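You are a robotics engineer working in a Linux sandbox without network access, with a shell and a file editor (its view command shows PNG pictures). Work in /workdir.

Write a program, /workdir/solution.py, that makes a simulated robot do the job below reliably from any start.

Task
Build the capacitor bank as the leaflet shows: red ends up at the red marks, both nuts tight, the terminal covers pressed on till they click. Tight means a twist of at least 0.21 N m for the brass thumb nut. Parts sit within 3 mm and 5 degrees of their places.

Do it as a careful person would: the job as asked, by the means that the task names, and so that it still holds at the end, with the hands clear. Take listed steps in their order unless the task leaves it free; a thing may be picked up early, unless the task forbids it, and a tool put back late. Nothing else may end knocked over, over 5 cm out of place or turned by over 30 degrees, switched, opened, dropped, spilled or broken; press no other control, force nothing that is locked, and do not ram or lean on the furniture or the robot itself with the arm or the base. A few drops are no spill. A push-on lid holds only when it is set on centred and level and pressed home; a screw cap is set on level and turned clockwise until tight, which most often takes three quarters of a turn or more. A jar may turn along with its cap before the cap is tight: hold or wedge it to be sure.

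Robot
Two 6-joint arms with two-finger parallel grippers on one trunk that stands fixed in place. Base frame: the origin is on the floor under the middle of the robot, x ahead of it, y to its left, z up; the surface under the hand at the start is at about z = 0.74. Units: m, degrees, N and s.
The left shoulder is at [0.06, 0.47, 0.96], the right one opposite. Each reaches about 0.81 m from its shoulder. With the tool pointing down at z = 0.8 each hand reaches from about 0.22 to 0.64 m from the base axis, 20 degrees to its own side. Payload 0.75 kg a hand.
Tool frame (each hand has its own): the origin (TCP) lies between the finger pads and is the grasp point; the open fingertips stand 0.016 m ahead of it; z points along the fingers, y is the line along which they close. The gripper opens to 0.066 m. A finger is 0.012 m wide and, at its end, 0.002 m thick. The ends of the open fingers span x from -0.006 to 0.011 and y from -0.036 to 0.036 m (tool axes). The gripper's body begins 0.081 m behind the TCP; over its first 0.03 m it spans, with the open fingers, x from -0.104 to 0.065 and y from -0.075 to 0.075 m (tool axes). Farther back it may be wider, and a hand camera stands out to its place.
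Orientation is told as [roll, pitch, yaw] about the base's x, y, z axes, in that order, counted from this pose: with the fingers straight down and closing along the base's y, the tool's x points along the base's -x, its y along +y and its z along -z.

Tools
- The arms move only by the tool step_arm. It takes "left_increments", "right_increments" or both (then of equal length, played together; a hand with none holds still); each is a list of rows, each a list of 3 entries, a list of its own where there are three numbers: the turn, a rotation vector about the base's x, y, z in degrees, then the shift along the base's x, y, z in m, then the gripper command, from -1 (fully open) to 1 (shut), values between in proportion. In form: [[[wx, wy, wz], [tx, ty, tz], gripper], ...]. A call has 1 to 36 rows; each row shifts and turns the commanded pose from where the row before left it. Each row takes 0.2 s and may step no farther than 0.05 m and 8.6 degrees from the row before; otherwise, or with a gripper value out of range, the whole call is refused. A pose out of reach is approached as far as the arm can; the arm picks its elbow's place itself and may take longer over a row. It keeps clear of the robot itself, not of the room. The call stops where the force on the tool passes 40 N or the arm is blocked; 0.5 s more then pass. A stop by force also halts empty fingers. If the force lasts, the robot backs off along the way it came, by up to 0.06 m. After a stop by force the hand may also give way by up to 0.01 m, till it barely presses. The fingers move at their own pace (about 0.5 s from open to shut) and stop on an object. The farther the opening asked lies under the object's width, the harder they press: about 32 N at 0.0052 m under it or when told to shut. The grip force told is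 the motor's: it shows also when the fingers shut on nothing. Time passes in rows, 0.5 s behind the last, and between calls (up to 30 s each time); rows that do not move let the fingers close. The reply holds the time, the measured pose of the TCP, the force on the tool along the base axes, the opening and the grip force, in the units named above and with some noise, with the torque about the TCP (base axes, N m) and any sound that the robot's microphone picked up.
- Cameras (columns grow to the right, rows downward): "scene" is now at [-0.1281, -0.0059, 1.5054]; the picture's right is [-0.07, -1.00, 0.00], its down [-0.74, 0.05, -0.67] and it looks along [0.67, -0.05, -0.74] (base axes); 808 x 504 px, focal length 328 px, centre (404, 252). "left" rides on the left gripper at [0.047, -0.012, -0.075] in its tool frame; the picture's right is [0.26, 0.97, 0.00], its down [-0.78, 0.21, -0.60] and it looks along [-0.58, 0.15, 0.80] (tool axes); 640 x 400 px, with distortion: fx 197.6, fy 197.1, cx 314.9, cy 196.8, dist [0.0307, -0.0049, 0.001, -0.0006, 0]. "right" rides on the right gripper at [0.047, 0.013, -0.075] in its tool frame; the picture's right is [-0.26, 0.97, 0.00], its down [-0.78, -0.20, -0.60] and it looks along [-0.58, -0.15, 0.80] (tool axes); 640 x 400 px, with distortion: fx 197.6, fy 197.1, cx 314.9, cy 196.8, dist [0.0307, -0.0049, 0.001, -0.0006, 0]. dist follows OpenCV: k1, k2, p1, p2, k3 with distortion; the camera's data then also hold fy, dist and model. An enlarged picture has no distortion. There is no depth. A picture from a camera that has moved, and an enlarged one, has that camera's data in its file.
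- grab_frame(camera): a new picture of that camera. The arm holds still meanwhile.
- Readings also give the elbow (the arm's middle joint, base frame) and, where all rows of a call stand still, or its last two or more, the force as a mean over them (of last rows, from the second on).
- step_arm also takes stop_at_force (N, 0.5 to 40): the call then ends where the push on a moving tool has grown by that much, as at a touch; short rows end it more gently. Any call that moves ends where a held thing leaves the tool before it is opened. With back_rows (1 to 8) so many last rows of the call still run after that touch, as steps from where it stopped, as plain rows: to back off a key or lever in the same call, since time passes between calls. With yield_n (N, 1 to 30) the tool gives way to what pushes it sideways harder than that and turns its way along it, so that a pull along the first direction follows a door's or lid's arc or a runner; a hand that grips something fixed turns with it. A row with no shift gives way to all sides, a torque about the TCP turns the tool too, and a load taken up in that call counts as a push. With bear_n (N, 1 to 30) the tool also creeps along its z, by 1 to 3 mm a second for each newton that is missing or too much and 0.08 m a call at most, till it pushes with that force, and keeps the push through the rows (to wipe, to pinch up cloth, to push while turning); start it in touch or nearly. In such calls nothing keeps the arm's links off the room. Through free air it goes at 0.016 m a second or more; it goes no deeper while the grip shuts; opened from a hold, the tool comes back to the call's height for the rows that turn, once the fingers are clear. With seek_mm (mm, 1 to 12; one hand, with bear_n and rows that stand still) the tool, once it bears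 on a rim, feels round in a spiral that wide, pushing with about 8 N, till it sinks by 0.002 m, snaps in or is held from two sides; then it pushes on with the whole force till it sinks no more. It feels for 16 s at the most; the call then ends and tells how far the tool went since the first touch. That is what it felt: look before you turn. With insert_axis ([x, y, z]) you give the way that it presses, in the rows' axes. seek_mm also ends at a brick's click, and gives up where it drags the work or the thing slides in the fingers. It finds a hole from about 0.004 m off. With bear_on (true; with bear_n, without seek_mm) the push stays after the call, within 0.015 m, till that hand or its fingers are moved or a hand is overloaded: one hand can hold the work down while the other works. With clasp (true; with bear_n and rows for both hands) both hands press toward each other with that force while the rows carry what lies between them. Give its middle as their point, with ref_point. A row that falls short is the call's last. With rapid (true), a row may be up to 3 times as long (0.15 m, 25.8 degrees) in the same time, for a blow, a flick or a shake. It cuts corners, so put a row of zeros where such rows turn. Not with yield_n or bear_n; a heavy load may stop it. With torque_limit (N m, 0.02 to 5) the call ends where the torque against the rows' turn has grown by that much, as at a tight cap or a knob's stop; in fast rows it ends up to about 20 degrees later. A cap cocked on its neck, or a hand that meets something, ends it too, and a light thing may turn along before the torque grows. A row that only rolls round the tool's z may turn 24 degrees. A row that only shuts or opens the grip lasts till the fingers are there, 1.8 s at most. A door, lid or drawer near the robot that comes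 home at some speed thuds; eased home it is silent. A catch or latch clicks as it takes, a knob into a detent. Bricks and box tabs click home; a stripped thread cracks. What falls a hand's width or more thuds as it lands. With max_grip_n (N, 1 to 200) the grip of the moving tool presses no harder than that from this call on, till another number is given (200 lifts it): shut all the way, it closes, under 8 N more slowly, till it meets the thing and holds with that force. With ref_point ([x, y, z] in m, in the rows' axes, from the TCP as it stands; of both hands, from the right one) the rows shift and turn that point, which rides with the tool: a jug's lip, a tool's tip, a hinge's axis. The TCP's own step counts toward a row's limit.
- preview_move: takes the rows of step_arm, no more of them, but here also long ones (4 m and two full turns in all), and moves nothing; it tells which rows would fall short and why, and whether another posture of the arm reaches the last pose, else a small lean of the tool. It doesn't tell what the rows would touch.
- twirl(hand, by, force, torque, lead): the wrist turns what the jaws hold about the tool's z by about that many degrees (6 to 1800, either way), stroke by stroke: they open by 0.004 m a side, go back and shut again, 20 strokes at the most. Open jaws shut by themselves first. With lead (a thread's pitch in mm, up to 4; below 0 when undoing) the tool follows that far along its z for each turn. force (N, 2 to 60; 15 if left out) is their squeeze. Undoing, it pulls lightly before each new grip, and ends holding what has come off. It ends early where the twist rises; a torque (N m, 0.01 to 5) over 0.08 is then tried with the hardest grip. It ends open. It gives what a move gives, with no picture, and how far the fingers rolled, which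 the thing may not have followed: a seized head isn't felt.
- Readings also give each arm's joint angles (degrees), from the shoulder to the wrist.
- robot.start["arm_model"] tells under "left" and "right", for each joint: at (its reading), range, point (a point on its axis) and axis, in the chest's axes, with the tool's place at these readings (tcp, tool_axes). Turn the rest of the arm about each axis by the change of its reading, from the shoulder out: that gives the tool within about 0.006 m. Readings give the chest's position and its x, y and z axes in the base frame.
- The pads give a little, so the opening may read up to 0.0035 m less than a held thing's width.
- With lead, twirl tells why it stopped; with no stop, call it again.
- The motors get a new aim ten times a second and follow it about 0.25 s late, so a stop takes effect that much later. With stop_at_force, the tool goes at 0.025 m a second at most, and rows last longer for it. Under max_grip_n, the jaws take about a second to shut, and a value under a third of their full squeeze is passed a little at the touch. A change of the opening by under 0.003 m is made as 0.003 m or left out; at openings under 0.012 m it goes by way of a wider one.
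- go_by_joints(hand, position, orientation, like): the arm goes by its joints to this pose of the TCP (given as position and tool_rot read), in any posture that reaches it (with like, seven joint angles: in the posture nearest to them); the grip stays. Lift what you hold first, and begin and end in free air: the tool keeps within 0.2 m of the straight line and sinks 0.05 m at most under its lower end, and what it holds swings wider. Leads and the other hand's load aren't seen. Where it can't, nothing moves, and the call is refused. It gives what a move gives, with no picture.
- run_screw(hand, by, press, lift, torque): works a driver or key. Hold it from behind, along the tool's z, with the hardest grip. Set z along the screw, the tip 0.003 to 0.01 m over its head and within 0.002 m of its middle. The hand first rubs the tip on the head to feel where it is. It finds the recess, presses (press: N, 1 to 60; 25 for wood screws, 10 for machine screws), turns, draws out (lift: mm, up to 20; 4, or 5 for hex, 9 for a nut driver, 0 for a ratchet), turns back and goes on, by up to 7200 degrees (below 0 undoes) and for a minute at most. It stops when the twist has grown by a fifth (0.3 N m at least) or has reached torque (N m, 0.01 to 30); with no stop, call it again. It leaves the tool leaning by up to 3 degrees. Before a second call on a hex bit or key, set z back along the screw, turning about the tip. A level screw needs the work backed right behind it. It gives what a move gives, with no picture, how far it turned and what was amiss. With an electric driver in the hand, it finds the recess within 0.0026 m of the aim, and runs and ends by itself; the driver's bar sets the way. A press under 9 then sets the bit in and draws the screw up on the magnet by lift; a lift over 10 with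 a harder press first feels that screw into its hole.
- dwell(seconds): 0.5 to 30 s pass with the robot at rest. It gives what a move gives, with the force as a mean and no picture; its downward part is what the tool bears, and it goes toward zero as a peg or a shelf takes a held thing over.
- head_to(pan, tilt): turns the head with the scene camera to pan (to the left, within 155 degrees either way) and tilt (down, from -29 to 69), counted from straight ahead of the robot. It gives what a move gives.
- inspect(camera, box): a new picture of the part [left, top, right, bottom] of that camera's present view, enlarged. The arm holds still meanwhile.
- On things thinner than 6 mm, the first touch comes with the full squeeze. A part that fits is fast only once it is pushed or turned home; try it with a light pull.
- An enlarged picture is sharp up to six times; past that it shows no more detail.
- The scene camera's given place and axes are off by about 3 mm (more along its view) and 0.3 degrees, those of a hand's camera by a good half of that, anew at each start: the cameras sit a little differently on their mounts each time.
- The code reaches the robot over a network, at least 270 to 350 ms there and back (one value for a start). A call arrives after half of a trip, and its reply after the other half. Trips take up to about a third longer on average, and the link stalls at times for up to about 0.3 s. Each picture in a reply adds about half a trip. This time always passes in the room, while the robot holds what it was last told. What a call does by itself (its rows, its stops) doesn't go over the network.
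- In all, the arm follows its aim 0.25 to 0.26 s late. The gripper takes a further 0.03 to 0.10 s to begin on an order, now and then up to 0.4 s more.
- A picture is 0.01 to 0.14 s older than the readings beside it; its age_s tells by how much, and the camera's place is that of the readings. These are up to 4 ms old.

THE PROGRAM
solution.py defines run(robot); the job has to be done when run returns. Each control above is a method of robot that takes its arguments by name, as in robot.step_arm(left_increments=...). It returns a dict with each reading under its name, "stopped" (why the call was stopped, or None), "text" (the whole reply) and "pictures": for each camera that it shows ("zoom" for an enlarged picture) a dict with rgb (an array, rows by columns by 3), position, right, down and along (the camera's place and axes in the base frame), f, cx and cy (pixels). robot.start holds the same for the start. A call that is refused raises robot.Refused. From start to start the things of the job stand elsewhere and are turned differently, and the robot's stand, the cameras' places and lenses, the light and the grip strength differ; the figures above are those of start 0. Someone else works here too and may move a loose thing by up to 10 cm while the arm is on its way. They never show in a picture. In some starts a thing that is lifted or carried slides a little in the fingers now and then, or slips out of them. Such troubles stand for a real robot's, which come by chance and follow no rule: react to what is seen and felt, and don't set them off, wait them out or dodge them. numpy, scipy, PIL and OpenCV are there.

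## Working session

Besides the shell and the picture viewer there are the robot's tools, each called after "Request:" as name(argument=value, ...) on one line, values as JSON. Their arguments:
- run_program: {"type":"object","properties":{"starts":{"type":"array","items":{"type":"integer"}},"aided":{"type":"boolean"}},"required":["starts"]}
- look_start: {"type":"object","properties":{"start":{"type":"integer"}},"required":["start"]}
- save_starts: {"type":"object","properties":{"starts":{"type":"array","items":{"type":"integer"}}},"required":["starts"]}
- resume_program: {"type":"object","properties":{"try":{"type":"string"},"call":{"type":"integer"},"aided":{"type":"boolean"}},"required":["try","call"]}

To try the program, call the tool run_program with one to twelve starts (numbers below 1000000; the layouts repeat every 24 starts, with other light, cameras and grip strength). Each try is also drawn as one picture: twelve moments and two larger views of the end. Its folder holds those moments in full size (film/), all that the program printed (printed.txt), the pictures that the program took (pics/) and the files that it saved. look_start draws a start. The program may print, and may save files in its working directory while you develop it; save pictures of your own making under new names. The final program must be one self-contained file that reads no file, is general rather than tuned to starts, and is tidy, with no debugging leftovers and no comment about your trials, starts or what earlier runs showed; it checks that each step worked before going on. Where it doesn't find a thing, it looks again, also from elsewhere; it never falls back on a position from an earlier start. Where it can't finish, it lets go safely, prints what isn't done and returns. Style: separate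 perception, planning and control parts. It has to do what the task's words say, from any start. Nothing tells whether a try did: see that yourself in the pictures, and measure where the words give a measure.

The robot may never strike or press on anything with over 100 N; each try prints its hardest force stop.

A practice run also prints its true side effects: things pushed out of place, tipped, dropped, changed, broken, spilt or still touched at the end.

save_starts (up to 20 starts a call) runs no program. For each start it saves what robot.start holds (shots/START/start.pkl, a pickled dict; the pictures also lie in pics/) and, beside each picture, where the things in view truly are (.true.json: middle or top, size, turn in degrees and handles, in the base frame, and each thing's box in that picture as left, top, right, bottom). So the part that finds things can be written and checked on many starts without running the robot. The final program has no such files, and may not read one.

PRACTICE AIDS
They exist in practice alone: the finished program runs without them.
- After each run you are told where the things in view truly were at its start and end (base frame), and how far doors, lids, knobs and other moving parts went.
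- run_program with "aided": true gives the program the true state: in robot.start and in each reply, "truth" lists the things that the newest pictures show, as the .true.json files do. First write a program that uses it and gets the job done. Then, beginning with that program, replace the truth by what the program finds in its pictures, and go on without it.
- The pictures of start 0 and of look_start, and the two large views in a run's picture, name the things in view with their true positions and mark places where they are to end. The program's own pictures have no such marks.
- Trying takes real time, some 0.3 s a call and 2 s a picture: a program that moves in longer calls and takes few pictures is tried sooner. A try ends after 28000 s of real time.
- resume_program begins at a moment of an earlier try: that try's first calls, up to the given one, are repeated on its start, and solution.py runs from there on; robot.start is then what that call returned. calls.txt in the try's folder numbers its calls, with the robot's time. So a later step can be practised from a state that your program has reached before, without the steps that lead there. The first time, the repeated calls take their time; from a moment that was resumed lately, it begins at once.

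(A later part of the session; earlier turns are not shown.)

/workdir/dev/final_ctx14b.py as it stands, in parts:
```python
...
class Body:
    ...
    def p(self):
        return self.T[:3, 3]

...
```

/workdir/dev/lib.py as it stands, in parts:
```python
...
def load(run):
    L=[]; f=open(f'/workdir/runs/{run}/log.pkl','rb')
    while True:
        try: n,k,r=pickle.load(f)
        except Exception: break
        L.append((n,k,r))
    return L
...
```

View /tmp/fin.jpg

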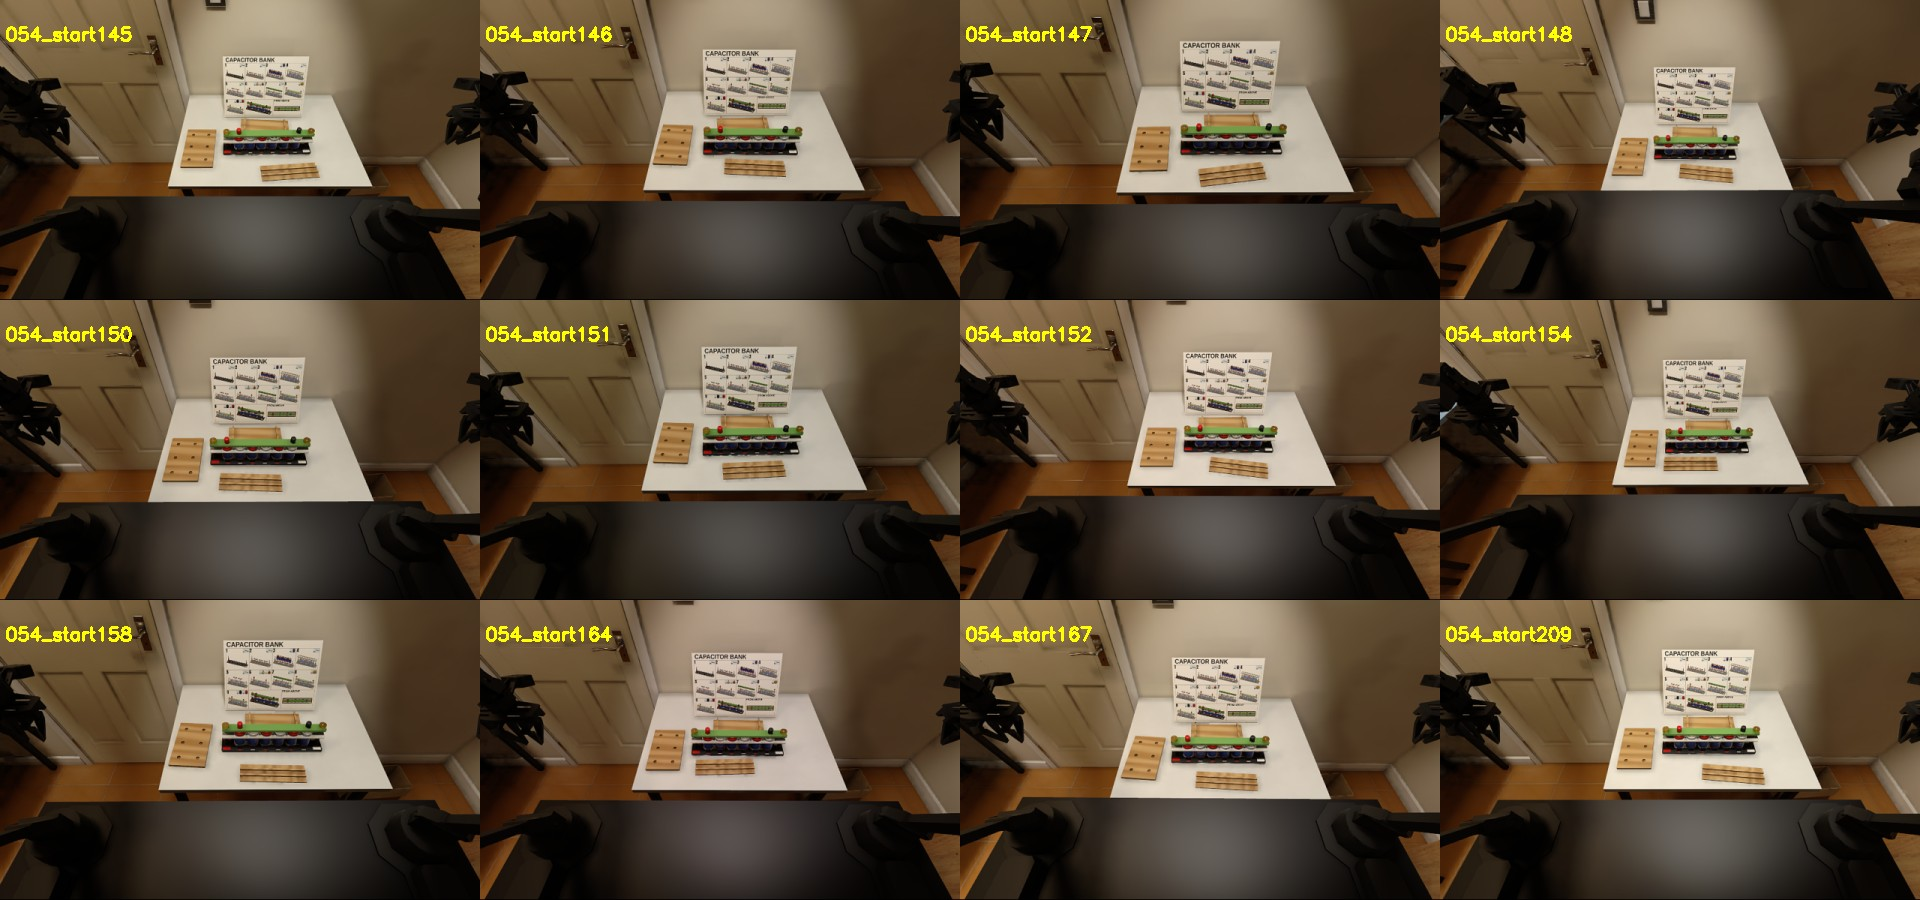

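```bash
cd /workdir/dev; sed -n 1,200p src/70_job.py; sed -n 1,75p src/80_main.py
```

```text
# ======================================================================================
# Control: the bench as the robot knows it
# ======================================================================================

def seat_slack(part):
    """The play of a part in its seat."""
    yaw, tilt = {"link": (1.0, 0.5), "spacer": (0.2, 0.1), "bar": (0.2, 0.1)}.get(part.kind, (0, 0.5))
    return lying_slack(0.7, yaw, 0.25, tilt)


class Bench:
    """The robot and what it has seen of the table."""

    def __init__(self, robot):
        self.rig = Rig(robot)
        self.holder, self.loose, self.seated = None, [], []
        self.vacated = []   # parts as they lay before they were picked up
        self.missed = None   # the last part that a hand's camera didn't show where it was thought to be
        self.walls = [Body(DECK, np.eye(4))]
        self.play = 0.0   # by how many millimetres the holder may have slid since it was last seen

    @property
    def bodies(self):
        return [self.holder] + self.seated + self.loose if self.holder else []

    def over_holder(self, part):
        return self.holder.shape.distance(carry(inverse(self.holder.T), part.p) * (1, 1, 0)) < 0.01

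    def room(self, arm=None, without=None):
        """What stands in an arm's way; with no arm named, what will once the other one is parked."""
        partner = self.rig.partner(arm).bodies() if arm else []
        return Room([body for body in self.bodies if body is not without] + partner, self.walls)

    def travel(self, arm, goal, opening=None):
        """Takes an arm to a pose through free air. Where its own friction stops it, it sets out again."""
        widest = max(arm.opening, opening or 0)
        for pace in (0.03 if arm.load else 0.04, 0.012, 0.012, 0.012):
            route = plan_route(arm.calibration, self.room(arm), lambda q: arm.bodies(q, widest)[:-1], arm.q,
                               arm.calibration.joints(goal))
            if route is None:
                raise Trouble(f"there is no free way for the {arm.side} arm")
            if opening is not None:
                arm.grip = grip_command(opening)
            arrived = arm.follow(route, pace)
            note("travel", arm.side, len(route), tw(twist_between(goal, arm.T)), "q", arm.q / DEG)  #DEV
            if arrived:
                break
        else:
            raise Trouble(f"the {arm.side} arm was stopped on its way")
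        if arm.adrift:
            arm.anchor()

    def park(self, arm):
        goal = tool_pose((0.24, 0.55 * arm.aside - 0.05, 1.08), -Z, Y)
        if size(twist_between(goal, arm.T)[:3]) > 0.03:
            self.travel(arm, goal)

    def survey(self):
        """Finds all the parts, and with them the scene camera's true pose."""
        self.rig.scene_error = np.eye(4)
        for pan, tilt in ((0, 52), (-6, 48), (6, 56)):
            self.rig.call("head_to", pan=pan, tilt=tilt)
            view = self.rig.panorama(BENCH)
            given, finder = view.T, Finder(view)
            self.holder = next(iter(finder.find("holder", 1, [])), None)
            if self.holder:
                break
        else:
            raise Trouble("the holder isn't in sight")
        self.loose = []
        self.holder.T[2, 3] = rest_poses("holder")[0][2, 3]
        level = lying_slack(8, 2, 0.05, 0.01)
        self.holder.T = turned(self.holder.T, swing(self.holder.axis, Z), self.holder.p)
        refine([view], [self.holder], {view: slack(4, 0.35), self.holder: level})
        self.walls[1:] = [Body(LEAFLET, pose(self.holder.p))]
        for kind in list(COUNTS)[1:]:
            self.loose += finder.find(kind, COUNTS[kind], self.bodies + self.walls)
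        free = {body: lying_slack(5, 3, 0.4, 0.2) for body in self.loose}
        heights = {body: min((T[2, 3] - body.p[2] for T in rest_poses(body.kind)), key=abs) for body in self.loose}
        priors = {body: shifted(body.T, Z * height) for body, height in heights.items()}
        refine([view], self.bodies, {view: slack(4, 0.35), self.holder: level, **free}, self.walls,
               priors={view: given, **priors})
        self.rig.scene_error = view.T @ inverse(given)
        overlay(Trace(view, self.bodies), "survey")  #DEV

    def others(self, *but):
        return [b for b in self.bodies + [a.load for a in self.rig.arms.values() if a.load] if b not in but]

    def track_holder(self, view, reaches):
        """Finds the holder anew in a view of the scene camera, within so many millimetres. Tells whether it did."""
        for reach in reaches:
            probe = Body(self.holder.shape, self.holder.T)
            sliding = lying_slack(reach, reach / 4, 0, 0)
            trace, _ = locate(view, [probe], probe, sliding, self.others(self.holder))
            note("  tracked", reach, np.round(trace.support(), 2), tw(twist_between(self.holder.T, probe.T)), probe.p * 1e3)  #DEV
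            overlay(trace, "track")  #DEV
            if trace.support()[0] > 0.6:
                self.move_holder(probe.T)
                self.play = 0.25
                return True
        return False

    def watch_holder(self):
        """Looks where the holder is, if a touch may have shifted it."""
        if self.play > 0.5:
            self.track_holder(self.rig.close_up("scene", self.holder), (self.play + 1, 12))

    def has_toppled(self, view, cell):
        """Whether a view of the scene camera takes in a cell's seat, but doesn't show the cell standing there."""
        probe = Body(cell.shape, cell.T)
        trace, _ = locate(view, [probe], probe, slack(1.5, 1), self.others(cell))
        share, in_sight = trace.support()
        note("  standing", round(share, 2), round(in_sight))  #DEV
        return share < 0.3 and in_sight > 60

    def strike_toppled(self, view):
        """Strikes off the cells that have fallen over, as they can till the spacer is on. Tells whether any has."""
        if any(part.kind == "spacer" for part in self.seated):
            return False
        toppled = [part for part in self.seated if part.kind == "cell" and self.has_toppled(view, part)]
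        self.seated = [part for part in self.seated if part not in toppled]
        return bool(toppled)

    def survey_again(self):
        """Finds the holder anew, and all loose parts that have been moved or lost."""
        view = self.rig.panorama(WIDER)
        finder = Finder(view)
        if not self.track_holder(view, (4, 15)):
            for holder in finder.find("holder", 1, []):
                self.move_holder(shifted(holder.T, Z * (self.holder.p[2] - holder.p[2])))
            self.unsettle(4)
        self.strike_toppled(view)
        for part in list(self.loose):
            locate(view, [part], part, lying_slack(2, 2, 0.2, 0.2), self.bodies)
            note("  still", part.kind, round(finder.mark(part, self.bodies), 2), part.p)  #DEV
            if finder.mark(part, self.bodies) < least_mark(part.kind):
                self.loose.remove(part)
        self.find_missing(view)

    def look_around(self):
        """Searches from above, with the hands' cameras, for the parts that the scene camera doesn't show."""
        self.loose = [part for part in self.loose if part is not self.missed]
        for arm, ys in zip((self.rig.right, self.rig.left), np.split(np.linspace(*WIDER[:, 1], 5)[:-1], 2)):
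            if arm.load or not any(map(self.missing, COUNTS)):
                continue
            self.travel(arm, tool_pose((0.44, 0.2 * arm.aside - 0.1, 0.98), -Z - 0.2 * X, Y), WIDEST)
            self.take_bearings(arm)
            for corner in itertools.product(np.linspace(*WIDER[:, 0], 3)[:-1], ys):
                area = corner + np.array([(0, 0), np.ptp(WIDER, axis=0) / (2, 4)])
                self.find_missing(self.rig.zoom(arm.side, corners_over(area, 0.05)), area)
            self.park(arm)

    def find_missing(self, view, area=WIDER):
        view.plain = 0.0
        finder = Finder(view)
        for fallen, kind in itertools.product((False, True), COUNTS):
            if self.missing(kind):
                self.loose += finder.find(kind, self.missing(kind), self.bodies + self.walls, area, fallen)
        overlay(Trace(view, self.bodies), "survey")  #DEV

    def missing(self, kind):
        held = [arm.load for arm in self.rig.arms.values() if arm.load]
        return COUNTS[kind] - sum(body.kind == kind for body in self.bodies + held)

    def unsettle(self, play=1.5):
        """Notes that a touch may have shifted the holder."""
        self.play = max(self.play, play)

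    def move_holder(self, T):
        """Notes a new pose of the holder and so of all that it holds."""
        motion = T @ inverse(self.holder.T)
        self.holder.T = T
        for part in self.seated:
            part.T, part.seat = motion @ part.T, motion @ part.seat
        return motion

    def take_bearings(self, arm):
        """Learns from a look at the holder where the hand and the holder truly are. Tells whether that worked."""
        self.watch_holder()
        view, landmarks = self.rig.view(arm.side), [self.holder] + self.seated
        sliding = lying_slack(self.play + 0.05, self.play / 3 + 0.02, 0, 0)
        lever = np.eye(6)
        lever[:3, 3:] = np.cross(np.eye(3), view.T[:3, 3] - self.holder.p).T
        doubt = covariance(arm.calibration.slack(arm.q)) + covariance(lever @ sliding)
        before, basis, poses = view.T, np.linalg.cholesky(doubt), [part.T for part in self.seated]
        case("bearings", view, landmarks, basis, self.others(*landmarks))  #DEV
        free = {view: 3 * basis, **{part: seat_slack(part) for part in self.seated}}
        seats = {part: part.seat for part in self.seated}
        trace, spread = locate(view, landmarks, view, basis, self.others(*landmarks), free, seats)
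        _, in_sight = trace.support()
        note("bearings", arm.side, f"{_:.2f} {in_sight:.0f}", tw(twist_between(before, view.T)), "sd", tw(np.sqrt(np.diag(spread))))  #DEV
        overlay(trace, "bearings")  #DEV
        if not credible(trace) or in_sight < 25:
            note("  NO BEARINGS")  #DEV
            for part, T in zip(self.seated, poses):
                part.T = T
            if in_sight > 60:
                self.unsettle(4)
                self.watch_holder()
            return False
# ======================================================================================
# Control: the job, step by step
# ======================================================================================

class Builder(Fitter):
    """Works through the leaflet, and picks up the thread again after a trouble."""

    def __init__(self, robot):
        super().__init__(robot)
        self.places = leaflet()

    def steps(self):
        """The job's steps, each with its name."""
        steps = [("finding the parts", self.prepare)]
        steps += [(place.name, functools.partial(self.fill, place)) for place in self.places]
        nuts = [place for place in self.places if place.kind == "nut"]
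        steps.insert(-2, ("tightening the nuts", functools.partial(self.fasten, *nuts)))
        return steps + [("clearing the hands", self.clear_away)]

    def clear_away(self):
        for arm in (self.rig.right, self.rig.left):
            self.park(arm)

    def prepare(self):
        self.clear_away()
        self.survey()
        for arm in (self.rig.left, self.rig.right):
            self.park(self.rig.partner(arm))
            self.calibrate(arm)
            self.feel_floor(arm)

    def refill(self, place):
        """Fills a place anew whose cell has fallen over."""
        place.part, arm = None, self.rig.laden
        if self.missing("cell"):
            self.look_in(place)
        if place.part is None:
            if self.missing("cell"):
                raise Trouble(f"{place.name} has fallen over")
            if arm and (arm.load.kind != "cell" or any(map(self.over_holder, self.loose))):
                self.lay_down(arm)
            self.fill(place)

    def fill(self, place):
        for earlier in self.places[:self.places.index(place)]:
            if earlier.kind == "cell" and earlier.part not in self.seated:
                self.refill(earlier)
        if place.kind == "spacer" and not self.rig.laden:
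            self.clear_away()
            if self.strike_toppled(self.rig.close_up("scene", self.holder)):
                raise Trouble("a cell has fallen over")
        if place.part is None and self.missing(place.kind):
            self.look_in(place)
        if place.part is None:
            empty = [other for other in self.places if other.kind == place.kind and other.part is None]
            ys = [(self.holder.T @ other.T)[1, 3] for other in empty]
            arm = self.fetch_cell(place) if place.kind == "cell" else self.fetch(place, sum(y > ys[0] for y in ys))
            self.put(arm, place, self.press_held if place.kind.endswith("cover") else None)
        if place.kind.endswith("cover"):
            self.click_on(place)

    def back_off(self, arm):
        """Lets go of all but its load, and lifts a hand clear of the work."""
        if arm.load and (self.has_clicked(arm.load) or abs(arm.opening - width_of(arm.load.kind)) > 5 * MM):
            arm.load = None
        if not arm.load:
            arm.set_grip(grip_command(arm.opening + 0.008))
        rise = 0.03
        if arm.load and self.over_holder(arm.load):
            rise = min(self.holder.p[2] + POST_TOP * MM + 0.012 - guides(arm.load)[:, 2].min(), 0.08)
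        goal = shifted(arm.T, Z * rise) if arm.load else backed(arm.T, rise, Z)
        if rise > 0 and Room(self.rig.partner(arm).bodies(), []).clearance(hand_bodies(goal, arm.opening), 0) > 0.01:
            arm.glide(goal, free=False)
        arm.recall_command()
```

```bash
cd /workdir/dev; python3 - <<'P'
import glob,json,cv2,numpy as np
rows=[]
for d in sorted(glob.glob('/workdir/runs/054_start*')):
    z=[j[:-5]+'.png' for j in sorted(glob.glob(d+'/pics/*_zoom.json'),key=lambda p:int(p.split('/')[-1].split('_')[0])) if json.load(open(j))['position'][2]>1.4]
    print(d.split('/')[-1],[int(p.split('/')[-1].split('_')[0]) for p in z])
P
ls ../runs/054_start145/pics | head -20; cat ../runs/054_start145/pics/$(ls ../runs/054_start145/pics | grep zoom.json | head -1)
```

```text
054_start145 [8, 9, 10, 11, 12, 13, 60, 94, 111, 124, 131, 158, 165, 193, 200, 246, 252, 300, 306, 357, 363, 408, 414, 465, 471, 546, 552, 556, 573, 576, 579, 587, 589, 601, 603, 607, 609, 634, 641, 670, 676, 707, 713, 744, 750, 765, 768, 771, 779, 781, 789, 791, 795, 797, 827, 833, 858, 873, 879, 897, 909, 920, 930, 940, 950, 961, 979, 991, 1001, 1011, 1022, 1032, 1042, 1047, 1073, 1098, 1112, 1116, 1124, 1150, 1182, 1186, 1194, 1216, 1232, 1236, 1241, 1255, 1259, 1291, 1306, 1327, 1335, 1365, 1374]
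054_start146 [9, 10, 11, 12, 13, 14, 60, 93, 100, 129, 135, 165, 172, 219, 226, 277, 284, 331, 337, 385, 391, 441, 447, 528, 534, 538, 551, 555, 558, 565, 567, 581, 583, 587, 589, 616, 622, 653, 666, 681, 688, 715, 721, 753, 759, 779, 782, 785, 794, 796, 803, 805, 809, 811, 841, 847, 882, 888, 905, 917, 928, 938, 948, 958, 969, 987, 999, 1009, 1020, 1032, 1042, 1052, 1062, 1071, 1098, 1124, 1128, 1133, 1160, 1181, 1185, 1190, 1208, 1221, 1232, 1248, 1265, 1284, 1288, 1293, 1312, 1326, 1330, 1367, 1375, 1405, 1415]
054_start147 [8, 9, 10, 11, 12, 13, 59, 91, 98, 127, 134, 162, 169, 220, 227, 275, 281, 331, 337, 387, 393, 439, 445, 526, 532, 536, 548, 551, 555, 562, 564, 578, 580, 584, 586, 611, 617, 646, 652, 683, 689, 718, 725, 740, 743, 746, 755, 757, 763, 765, 770, 772, 805, 811, 827, 828, 829, 830, 831, 832, 833, 834, 861, 867, 886, 898, 908, 918, 929, 939, 949, 966, 978, 987, 999, 1009, 1019, 1030, 1040, 1048, 1073, 1085, 1090, 1098, 1123, 1144, 1148, 1153, 1167, 1176, 1186, 1195, 1199, 1210, 1228, 1232, 1263, 1278, 1286, 1318, 1326]
054_start148 [9, 10, 11, 12, 13, 14, 42, 73, 105, 119, 132, 143, 149, 185, 198, 204, 233, 244, 250, 298, 304, 335, 341, 388, 394, 439, 446, 492, 498, 544, 550, 554, 568, 571, 574, 584, 586, 601, 603, 608, 610, 635, 642, 672, 678, 694, 695, 696, 697, 698, 699, 723, 729, 756, 762, 779, 783, 786, 796, 798, 805, 807, 811, 813, 844, 850, 883, 889, 907, 919, 930, 940, 950, 960, 971, 989, 1001, 1011, 1022, 1032, 1042, 1052, 1062, 1070, 1096, 1113, 1117, 1125, 1152, 1173, 1177, 1182, 1202, 1216, 1229, 1233, 1238, 1257, 1261, 1292, 1304, 1323, 1330, 1363, 1370]
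054_start150 [9, 10, 11, 12, 13, 14, 43, 77, 108, 125, 137, 152, 158, 187, 194, 221, 227, 276, 282, 326, 332, 377, 383, 428, 434, 485, 491, 539, 545, 549, 563, 566, 569, 579, 581, 600, 602, 606, 608, 634, 640, 666, 673, 700, 706, 734, 740, 755, 758, 762, 776, 778, 788, 790, 794, 796, 822, 834, 844, 854, 870, 877, 911, 918, 940, 952, 962, 973, 983, 993, 1003, 1022, 1034, 1044, 1056, 1066, 1077, 1087, 1095, 1120, 1146, 1168, 1172, 1180, 1205, 1229, 1233, 1238, 1255, 1259, 1264, 1281, 1285, 1314, 1324, 1343, 1350, 1381, 1390]
054_start151 [8, 9, 10, 11, 12, 13, 59, 90, 97, 128, 135, 167, 173, 225, 232, 277, 291, 297, 346, 352, 400, 406, 453, 459, 506, 512, 516, 531, 535, 538, 550, 552, 567, 569, 574, 576, 600, 606, 632, 638, 671, 677, 708, 714, 732, 735, 738, 749, 751, 761, 763, 767, 769, 800, 806, 832, 842, 852, 868, 875, 894, 906, 916, 927, 937, 947, 957, 975, 987, 997, 1007, 1017, 1032, 1044, 1058, 1066, 1092, 1113, 1117, 1122, 1148, 1178, 1190, 1194, 1202, 1213, 1217, 1227, 1242, 1246, 1276, 1294, 1302, 1334, 1341]
054_start152 [9, 10, 11, 12, 13, 14, 60, 94, 101, 137, 143, 173, 180, 227, 233, 283, 289, 336, 342, 389, 395, 446, 452, 504, 510, 514, 530, 533, 536, 545, 547, 565, 567, 571, 573, 598, 604, 631, 637, 664, 671, 697, 703, 720, 723, 726, 735, 737, 744, 746, 750, 752, 783, 789, 821, 827, 846, 859, 869, 879, 889, 900, 910, 926, 938, 949, 959, 969, 979, 990, 998, 1023, 1048, 1062, 1066, 1074, 1100, 1126, 1130, 1138, 1153, 1167, 1179, 1192, 1197, 1202, 1216, 1220, 1258, 1268, 1298, 1307]
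054_start154 [8, 9, 10, 11, 12, 13, 61, 95, 108, 115, 143, 155, 166, 179, 185, 213, 220, 270, 276, 328, 335, 385, 391, 442, 448, 495, 514, 520, 570, 576, 580, 595, 598, 601, 612, 614, 636, 638, 642, 644, 673, 679, 704, 711, 739, 745, 774, 780, 794, 797, 800, 808, 810, 821, 823, 827, 829, 854, 860, 887, 894, 912, 924, 934, 945, 955, 965, 975, 997, 1009, 1021, 1031, 1042, 1052, 1064, 1072, 1098, 1123, 1139, 1143, 1151, 1179, 1203, 1207, 1215, 1229, 1233, 1238, 1256, 1260, 1298, 1306, 1334, 1342]
054_start158 [8, 9, 10, 11, 12, 13, 59, 93, 100, 128, 135, 163, 179, 185, 233, 239, 287, 293, 340, 346, 395, 401, 447, 453, 502, 508, 512, 527, 530, 533, 541, 543, 558, 560, 564, 566, 594, 600, 626, 633, 648, 649, 650, 651, 652, 653, 654, 655, 678, 685, 714, 720, 736, 739, 742, 752, 754, 762, 764, 768, 770, 800, 806, 837, 843, 862, 874, 885, 895, 905, 915, 926, 946, 958, 968, 979, 989, 999, 1009, 1017, 1045, 1061, 1085, 1090, 1097, 1122, 1146, 1150, 1158, 1173, 1184, 1196, 1215, 1224, 1235, 1240, 1249, 1269, 1284, 1296, 1305, 1309, 1339, 1356, 1364, 1396, 1404]
054_start164 [9, 10, 11, 12, 13, 14, 59, 91, 102, 116, 128, 141, 148, 177, 184, 216, 223, 287, 293, 325, 331, 378, 384, 429, 435, 484, 491, 543, 549, 553, 571, 574, 577, 586, 588, 604, 606, 611, 613, 644, 650, 676, 683, 709, 715, 743, 749, 765, 769, 772, 780, 782, 790, 792, 796, 798, 824, 840, 846, 876, 882, 915, 922, 940, 952, 962, 973, 983, 993, 1003, 1020, 1033, 1043, 1053, 1063, 1074, 1086, 1096, 1115, 1141, 1164, 1168, 1175, 1200, 1228, 1232, 1240, 1256, 1268, 1281, 1285, 1292, 1308, 1319, 1323, 1352, 1362, 1373, 1387, 1395, 1422, 1441, 1452]
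054_start167 [9, 10, 11, 12, 13, 14, 41, 72, 106, 117, 129, 140, 153, 162, 169, 200, 207, 235, 246, 252, 299, 305, 340, 346, 395, 401, 451, 457, 509, 515, 566, 572, 576, 592, 595, 598, 605, 607, 615, 617, 620, 627, 629, 650, 652, 656, 658, 685, 691, 720, 736, 742, 769, 775, 800, 806, 823, 826, 829, 842, 844, 847, 855, 857, 865, 867, 872, 874, 902, 908, 936, 942, 962, 975, 987, 997, 1007, 1018, 1028, 1048, 1060, 1070, 1081, 1091, 1101, 1111, 1119, 1145, 1171, 1183, 1187, 1196, 1221, 1249, 1253, 1263, 1275, 1285, 1289, 1296, 1315, 1319, 1347, 1368, 1375, 1408, 1416]
054_start209 [8, 9, 10, 11, 12, 13, 61, 97, 110, 122, 129, 157, 174, 180, 208, 215, 266, 273, 325, 331, 381, 387, 435, 441, 487, 493, 538, 544, 548, 560, 564, 567, 579, 581, 600, 602, 607, 609, 634, 641, 668, 674, 705, 711, 737, 743, 757, 760, 763, 771, 773, 782, 784, 787, 797, 799, 806, 808, 812, 814, 843, 849, 881, 887, 907, 919, 930, 940, 950, 960, 971, 990, 1004, 1014, 1025, 1035, 1045, 1055, 1063, 1089, 1117, 1137, 1141, 1149, 1174, 1198, 1202, 1210, 1226, 1230, 1235, 1253, 1268, 1272, 1301, 1318, 1325, 1356, 1364]
000_left.json
000_left.png
000_right.json
000_right.png
000_scene.json
000_scene.png
007_scene.json
007_scene.png
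008_zoom.json
008_zoom.png
009_zoom.json
009_zoom.png
010_zoom.json
010_zoom.png
011_zoom.json
011_zoom.png
012_zoom.json
012_zoom.png
013_zoom.json
013_zoom.png
{"position": [-0.1319, -0.0, 1.4994], "right": [-0.0007, -1.0, 0.0], "down": [-0.7884, 0.0006, -0.6151], "along": [0.6151, -0.0004, -0.7884], "f": 1360.4, "cx": 740.0, "cy": 376.0, "age_s": 0.049}
```

```bash
cd /workdir/dev; python3 - <<'P'
import glob,json,cv2,numpy as np
out=[]
for s,n in ((147,827),(148,694),(158,648)):
    d=f'/workdir/runs/054_start{s}'
    ps=sorted(glob.glob(d+'/pics/*.png'),key=lambda p:int(p.split('/')[-1].split('_')[0]))
    sel=[p for p in ps if int(p.split('/')[-1].split('_')[0])<n][-5:]
    row=[]
    for p in sel:
        im=cv2.resize(cv2.imread(p),(384,260),interpolation=cv2.INTER_AREA); cv2.putText(im,f'{s} '+p.split('/')[-1],(5,18),0,0.6,(0,255,255),2); row.append(im)
    out.append(np.hstack(row))
cv2.imwrite('/tmp/rec.jpg',np.vstack(out),[1,90])
# last holder picture without the green bar on it
rows=[]
for d in sorted(glob.glob('/workdir/runs/054_start*')):
    z=[j[:-5]+'.png' for j in sorted(glob.glob(d+'/pics/*_zoom.json'),key=lambda p:int(p.split('/')[-1].split('_')[0])) if json.load(open(j))['position'][2]>1.4]
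    ref=json.load(open(z[-1][:-4]+'.json'))
    best=None
    for p in z:
        c=json.load(open(p[:-4]+'.json'))
        if abs(c['f']/ref['f']-1)>0.02: continue
        im=cv2.imread(p); h,w=im.shape[:2]; a=im[int(h*.28):int(h*.45),int(w*.25):int(w*.75)].astype(int)
        green=((a[...,1]>a[...,2]+12)&(a[...,1]>a[...,0]+25)).mean()
        if green<0.03: best=p
    im=cv2.imread(best); h,w=im.shape[:2]
    im=cv2.resize(im[int(h*.18):int(h*.82)],(480,192),interpolation=cv2.INTER_AREA); cv2.putText(im,d.split('start')[-1]+' '+best.split('/')[-1],(5,18),0,0.6,(0,255,255),2); rows.append(im)
cv2.imwrite('/tmp/links.jpg',np.vstack([np.hstack(rows[k:k+4]) for k in range(0,12,4)]),[1,92])
P
for p in 147:827 148:694 158:648; do s=${p%:*}; n=${p#*:}; echo == $s; awk -v n=$n '$1>n-60 && $1<n+2' ../runs/054_start$s/calls.txt | awk '{printf "%s:%s:%s ",$1,$2,$4}'; echo; done
```

```text
== 147
768:1327.7:step_arm 769:1332.1:step_arm 770:1333.1:go_by_joints 771:1335.0:step_arm 772:1336.0:go_by_joints 773:1336.4:grab_frame 774:1336.9:inspect 775:1337.4:inspect 776:1337.9:inspect 777:1338.4:inspect 778:1338.9:inspect 779:1339.5:inspect 780:1340.0:inspect 781:1340.5:inspect 782:1350.9:step_arm 783:1351.3:grab_frame 784:1351.9:inspect 785:1353.9:step_arm 786:1354.3:inspect 787:1355.8:step_arm 788:1357.0:step_arm 789:1358.2:step_arm 790:1359.5:step_arm 791:1361.1:step_arm 792:1363.6:step_arm 793:1363.9:inspect 794:1372.6:step_arm 795:1373.0:grab_frame 796:1373.6:inspect 797:1375.1:step_arm 798:1375.5:grab_frame 799:1376.1:inspect 800:1377.8:step_arm 801:1379.3:step_arm 802:1380.7:step_arm 803:1382.8:step_arm 804:1384.0:step_arm 805:1385.1:step_arm 806:1386.1:step_arm 807:1387.2:step_arm 808:1387.5:inspect 809:1388.1:grab_frame 810:1388.8:inspect 811:1390.7:step_arm 812:1392.3:step_arm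 813:1394.8:step_arm 814:1395.2:inspect 815:1395.8:grab_frame 816:1396.4:inspect 817:1401.1:step_arm 818:1401.4:grab_frame 819:1402.2:inspect 820:1403.7:step_arm 821:1404.1:grab_frame 822:1404.8:inspect 823:1406.3:step_arm 824:1407.6:step_arm 825:1408.8:step_arm 826:1409.8:step_arm 827:1410.9:step_arm 828:1411.9:step_arm 
== 148
635:1041.0:inspect 636:1042.7:step_arm 637:1044.9:step_arm 638:1046.6:step_arm 639:1049.0:step_arm 640:1053.1:step_arm 641:1054.2:go_by_joints 642:1055.8:step_arm 643:1056.8:go_by_joints 644:1057.1:grab_frame 645:1057.6:inspect 646:1058.0:inspect 647:1058.5:inspect 648:1058.9:inspect 649:1059.4:inspect 650:1059.9:inspect 651:1067.8:step_arm 652:1068.1:grab_frame 653:1068.6:inspect 654:1071.0:step_arm 655:1071.3:inspect 656:1073.4:step_arm 657:1074.6:step_arm 658:1075.6:step_arm 659:1076.8:step_arm 660:1078.4:step_arm 661:1080.8:step_arm 662:1081.1:inspect 663:1088.3:step_arm 664:1088.6:grab_frame 665:1089.3:inspect 666:1090.7:step_arm 667:1091.1:grab_frame 668:1091.7:inspect 669:1093.4:step_arm 670:1094.5:step_arm 671:1096.8:step_arm 672:1098.1:step_arm 673:1099.1:step_arm 674:1099.4:inspect 675:1099.9:grab_frame 676:1100.6:inspect 677:1102.5:step_arm 678:1103.9:step_arm 679:1106.4:step_arm 680:1106.8:inspect 681:1107.3:grab_frame 682:1108.0:inspect 683:1112.9:step_arm 684:1113.2:grab_frame 685:1113.6:inspect 686:1115.7:step_arm 687:1116.0:inspect 688:1117.4:step_arm 689:1118.7:step_arm 690:1119.7:step_arm 691:1120.9:step_arm 692:1122.5:step_arm 693:1124.3:step_arm 694:1124.6:inspect 695:1128.7:step_arm 
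== 158
589:1057.1:inspect 590:1058.9:step_arm 591:1061.1:step_arm 592:1063.2:step_arm 593:1065.8:step_arm 594:1069.8:step_arm 595:1070.8:go_by_joints 596:1072.5:step_arm 597:1073.5:go_by_joints 598:1073.9:grab_frame 599:1074.5:inspect 600:1075.0:inspect 601:1075.5:inspect 602:1076.0:inspect 603:1076.5:inspect 604:1077.2:inspect 605:1077.7:inspect 606:1078.3:inspect 607:1093.2:step_arm 608:1093.6:grab_frame 609:1094.5:inspect 610:1096.8:step_arm 611:1097.2:inspect 612:1098.9:step_arm 613:1100.1:step_arm 614:1101.2:step_arm 615:1102.9:step_arm 616:1105.3:step_arm 617:1105.8:inspect 618:1113.4:step_arm 619:1113.7:grab_frame 620:1114.6:inspect 621:1116.1:step_arm 622:1116.4:grab_frame 623:1117.3:inspect 624:1119.0:step_arm 625:1120.4:step_arm 626:1121.7:step_arm 627:1124.1:step_arm 628:1125.4:step_arm 629:1125.7:inspect 630:1126.3:grab_frame 631:1127.1:inspect 632:1129.0:step_arm 633:1130.7:step_arm 634:1133.1:step_arm 635:1133.5:inspect 636:1134.1:grab_frame 637:1134.9:inspect 638:1142.3:step_arm 639:1142.7:grab_frame 640:1143.2:inspect 641:1145.3:step_arm 642:1145.7:inspect 643:1147.2:step_arm 644:1148.5:step_arm 645:1149.7:step_arm 646:1151.4:step_arm 647:1153.8:step_arm 648:1154.2:inspect 649:1161.5:step_arm 
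```

View /tmp/rec.jpg

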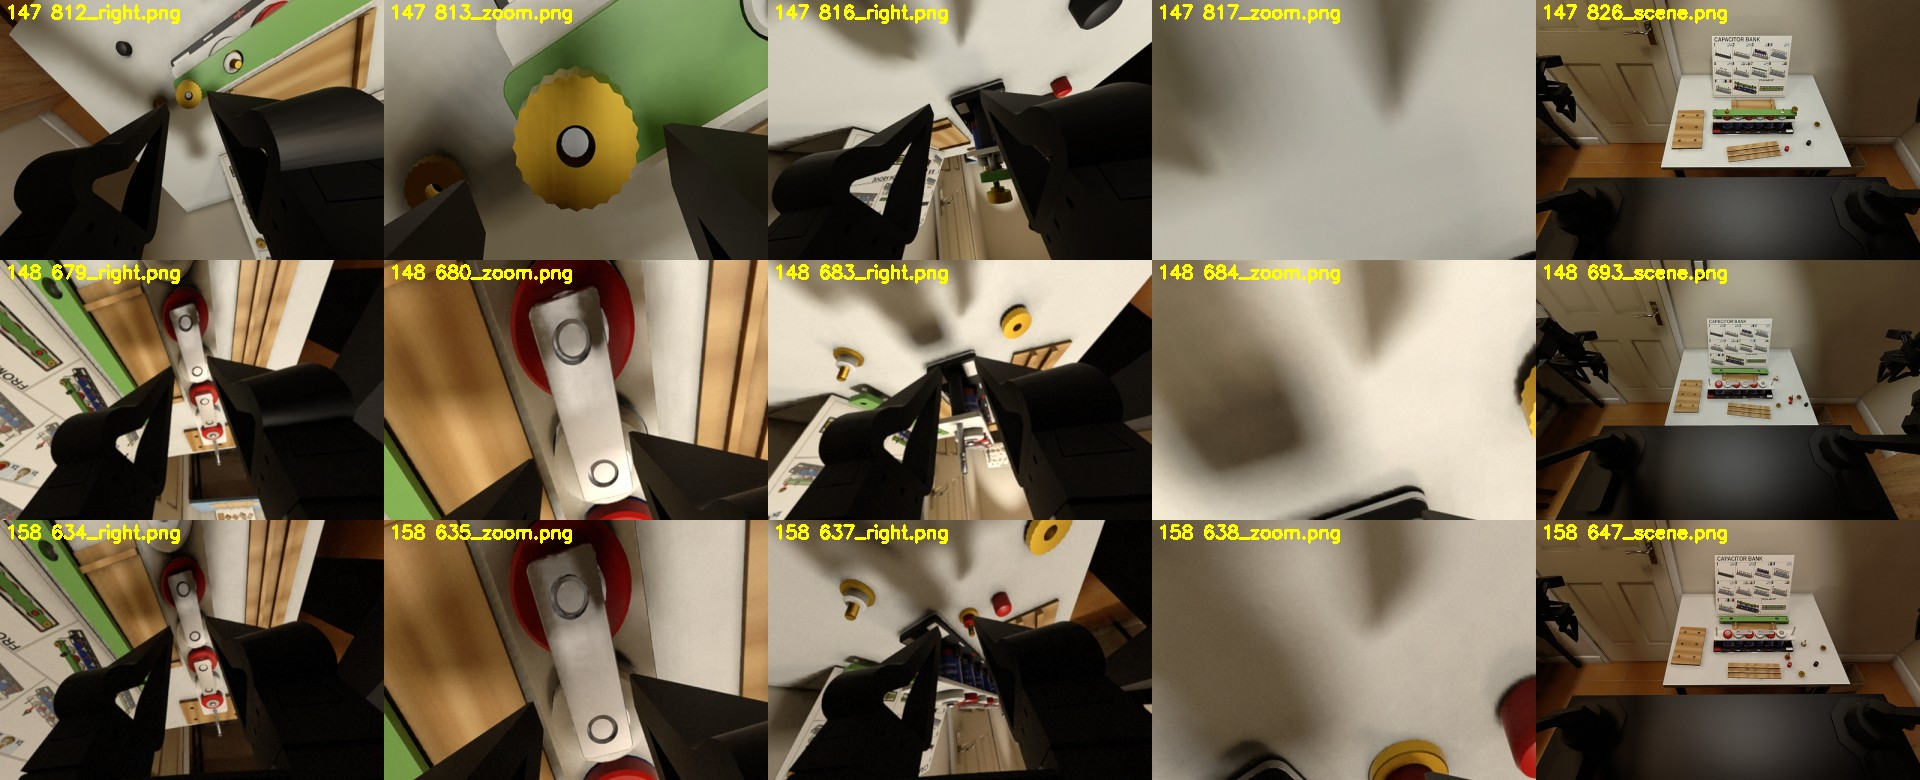

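View /tmp/links.jpg

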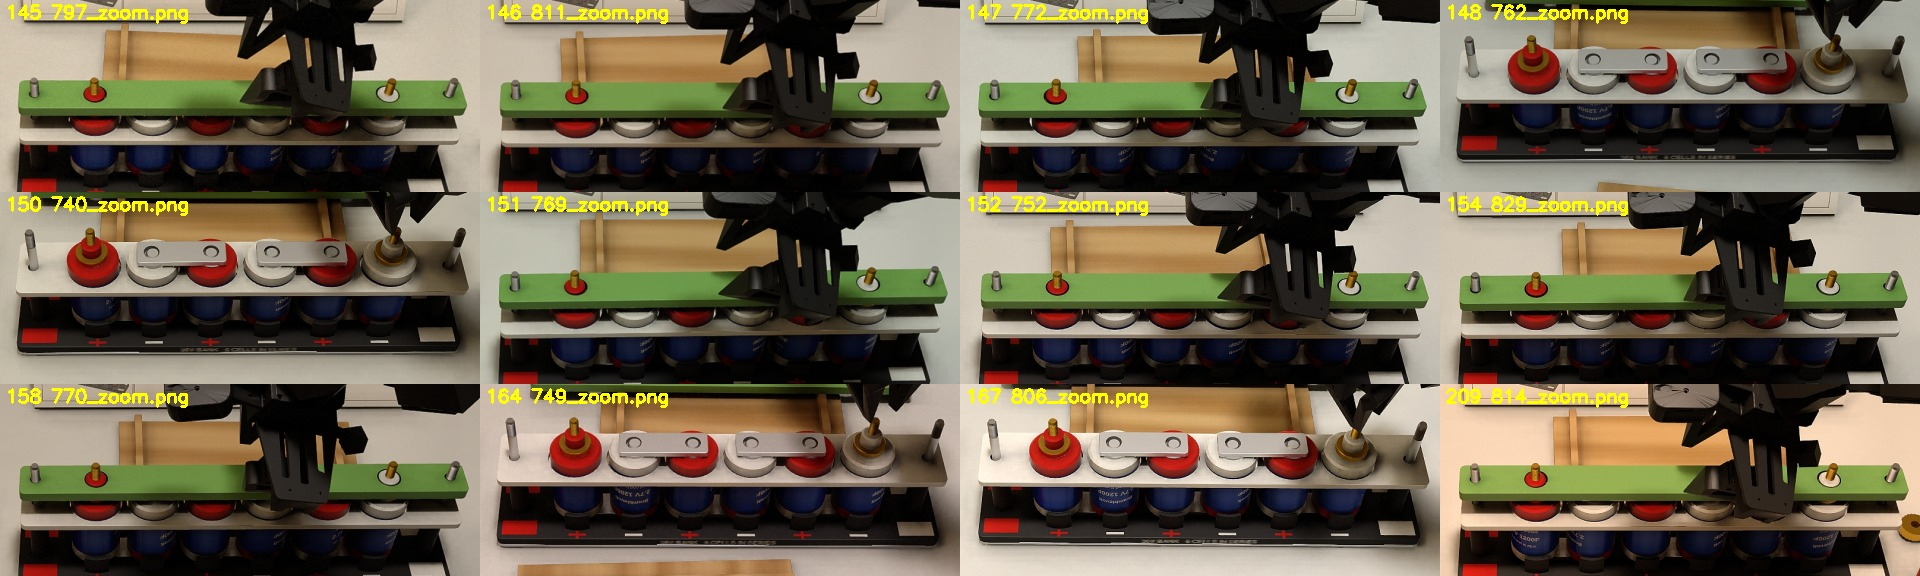

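```bash
cd /workdir/dev; python3 - <<'P'
import cv2,numpy as np
rows=[]
for s,n in ((145,750),(146,759),(147,725),(151,714),(152,703),(154,780),(158,720),(209,743)):
    im=cv2.imread(f'/workdir/runs/054_start{s}/pics/{n}_zoom.png'); h,w=im.shape[:2]
    im=cv2.resize(im[int(h*.18):int(h*.82)],(480,192),interpolation=cv2.INTER_AREA); cv2.putText(im,f'{s} {n}',(5,18),0,0.6,(0,255,255),2); rows.append(im)
cv2.imwrite('/tmp/links.jpg',np.vstack([np.hstack(rows[k:k+4]) for k in range(0,8,4)]),[1,92])
P
cmp /workdir/solution.py /workdir/runs/054_start209/solution.py && echo same
```

```text
same
```

View /tmp/links.jpg

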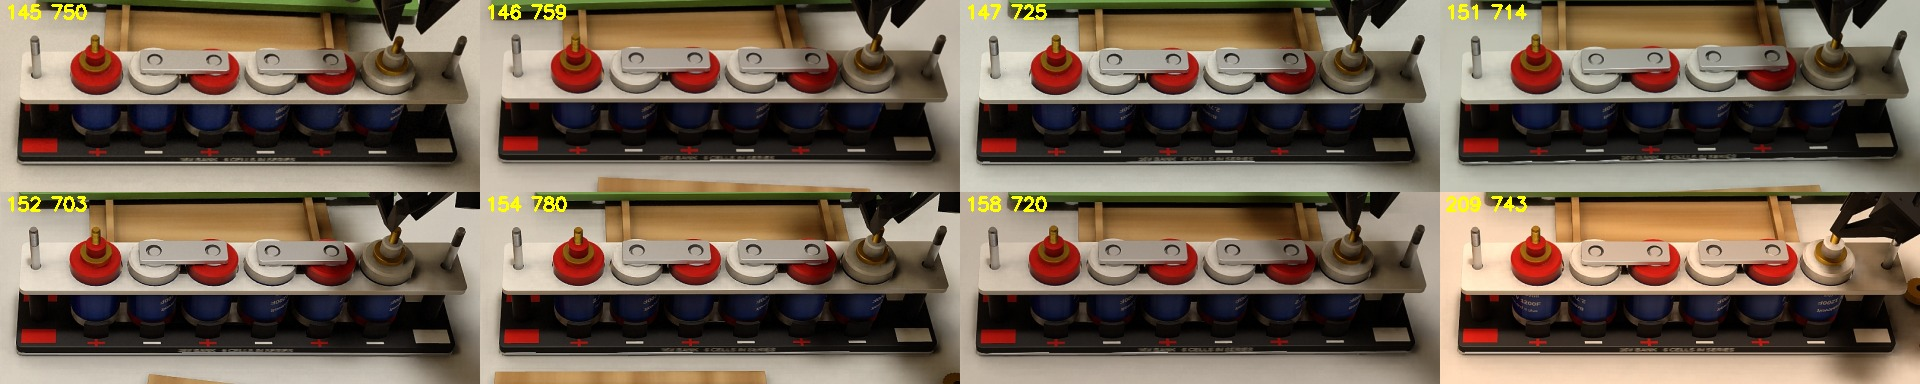

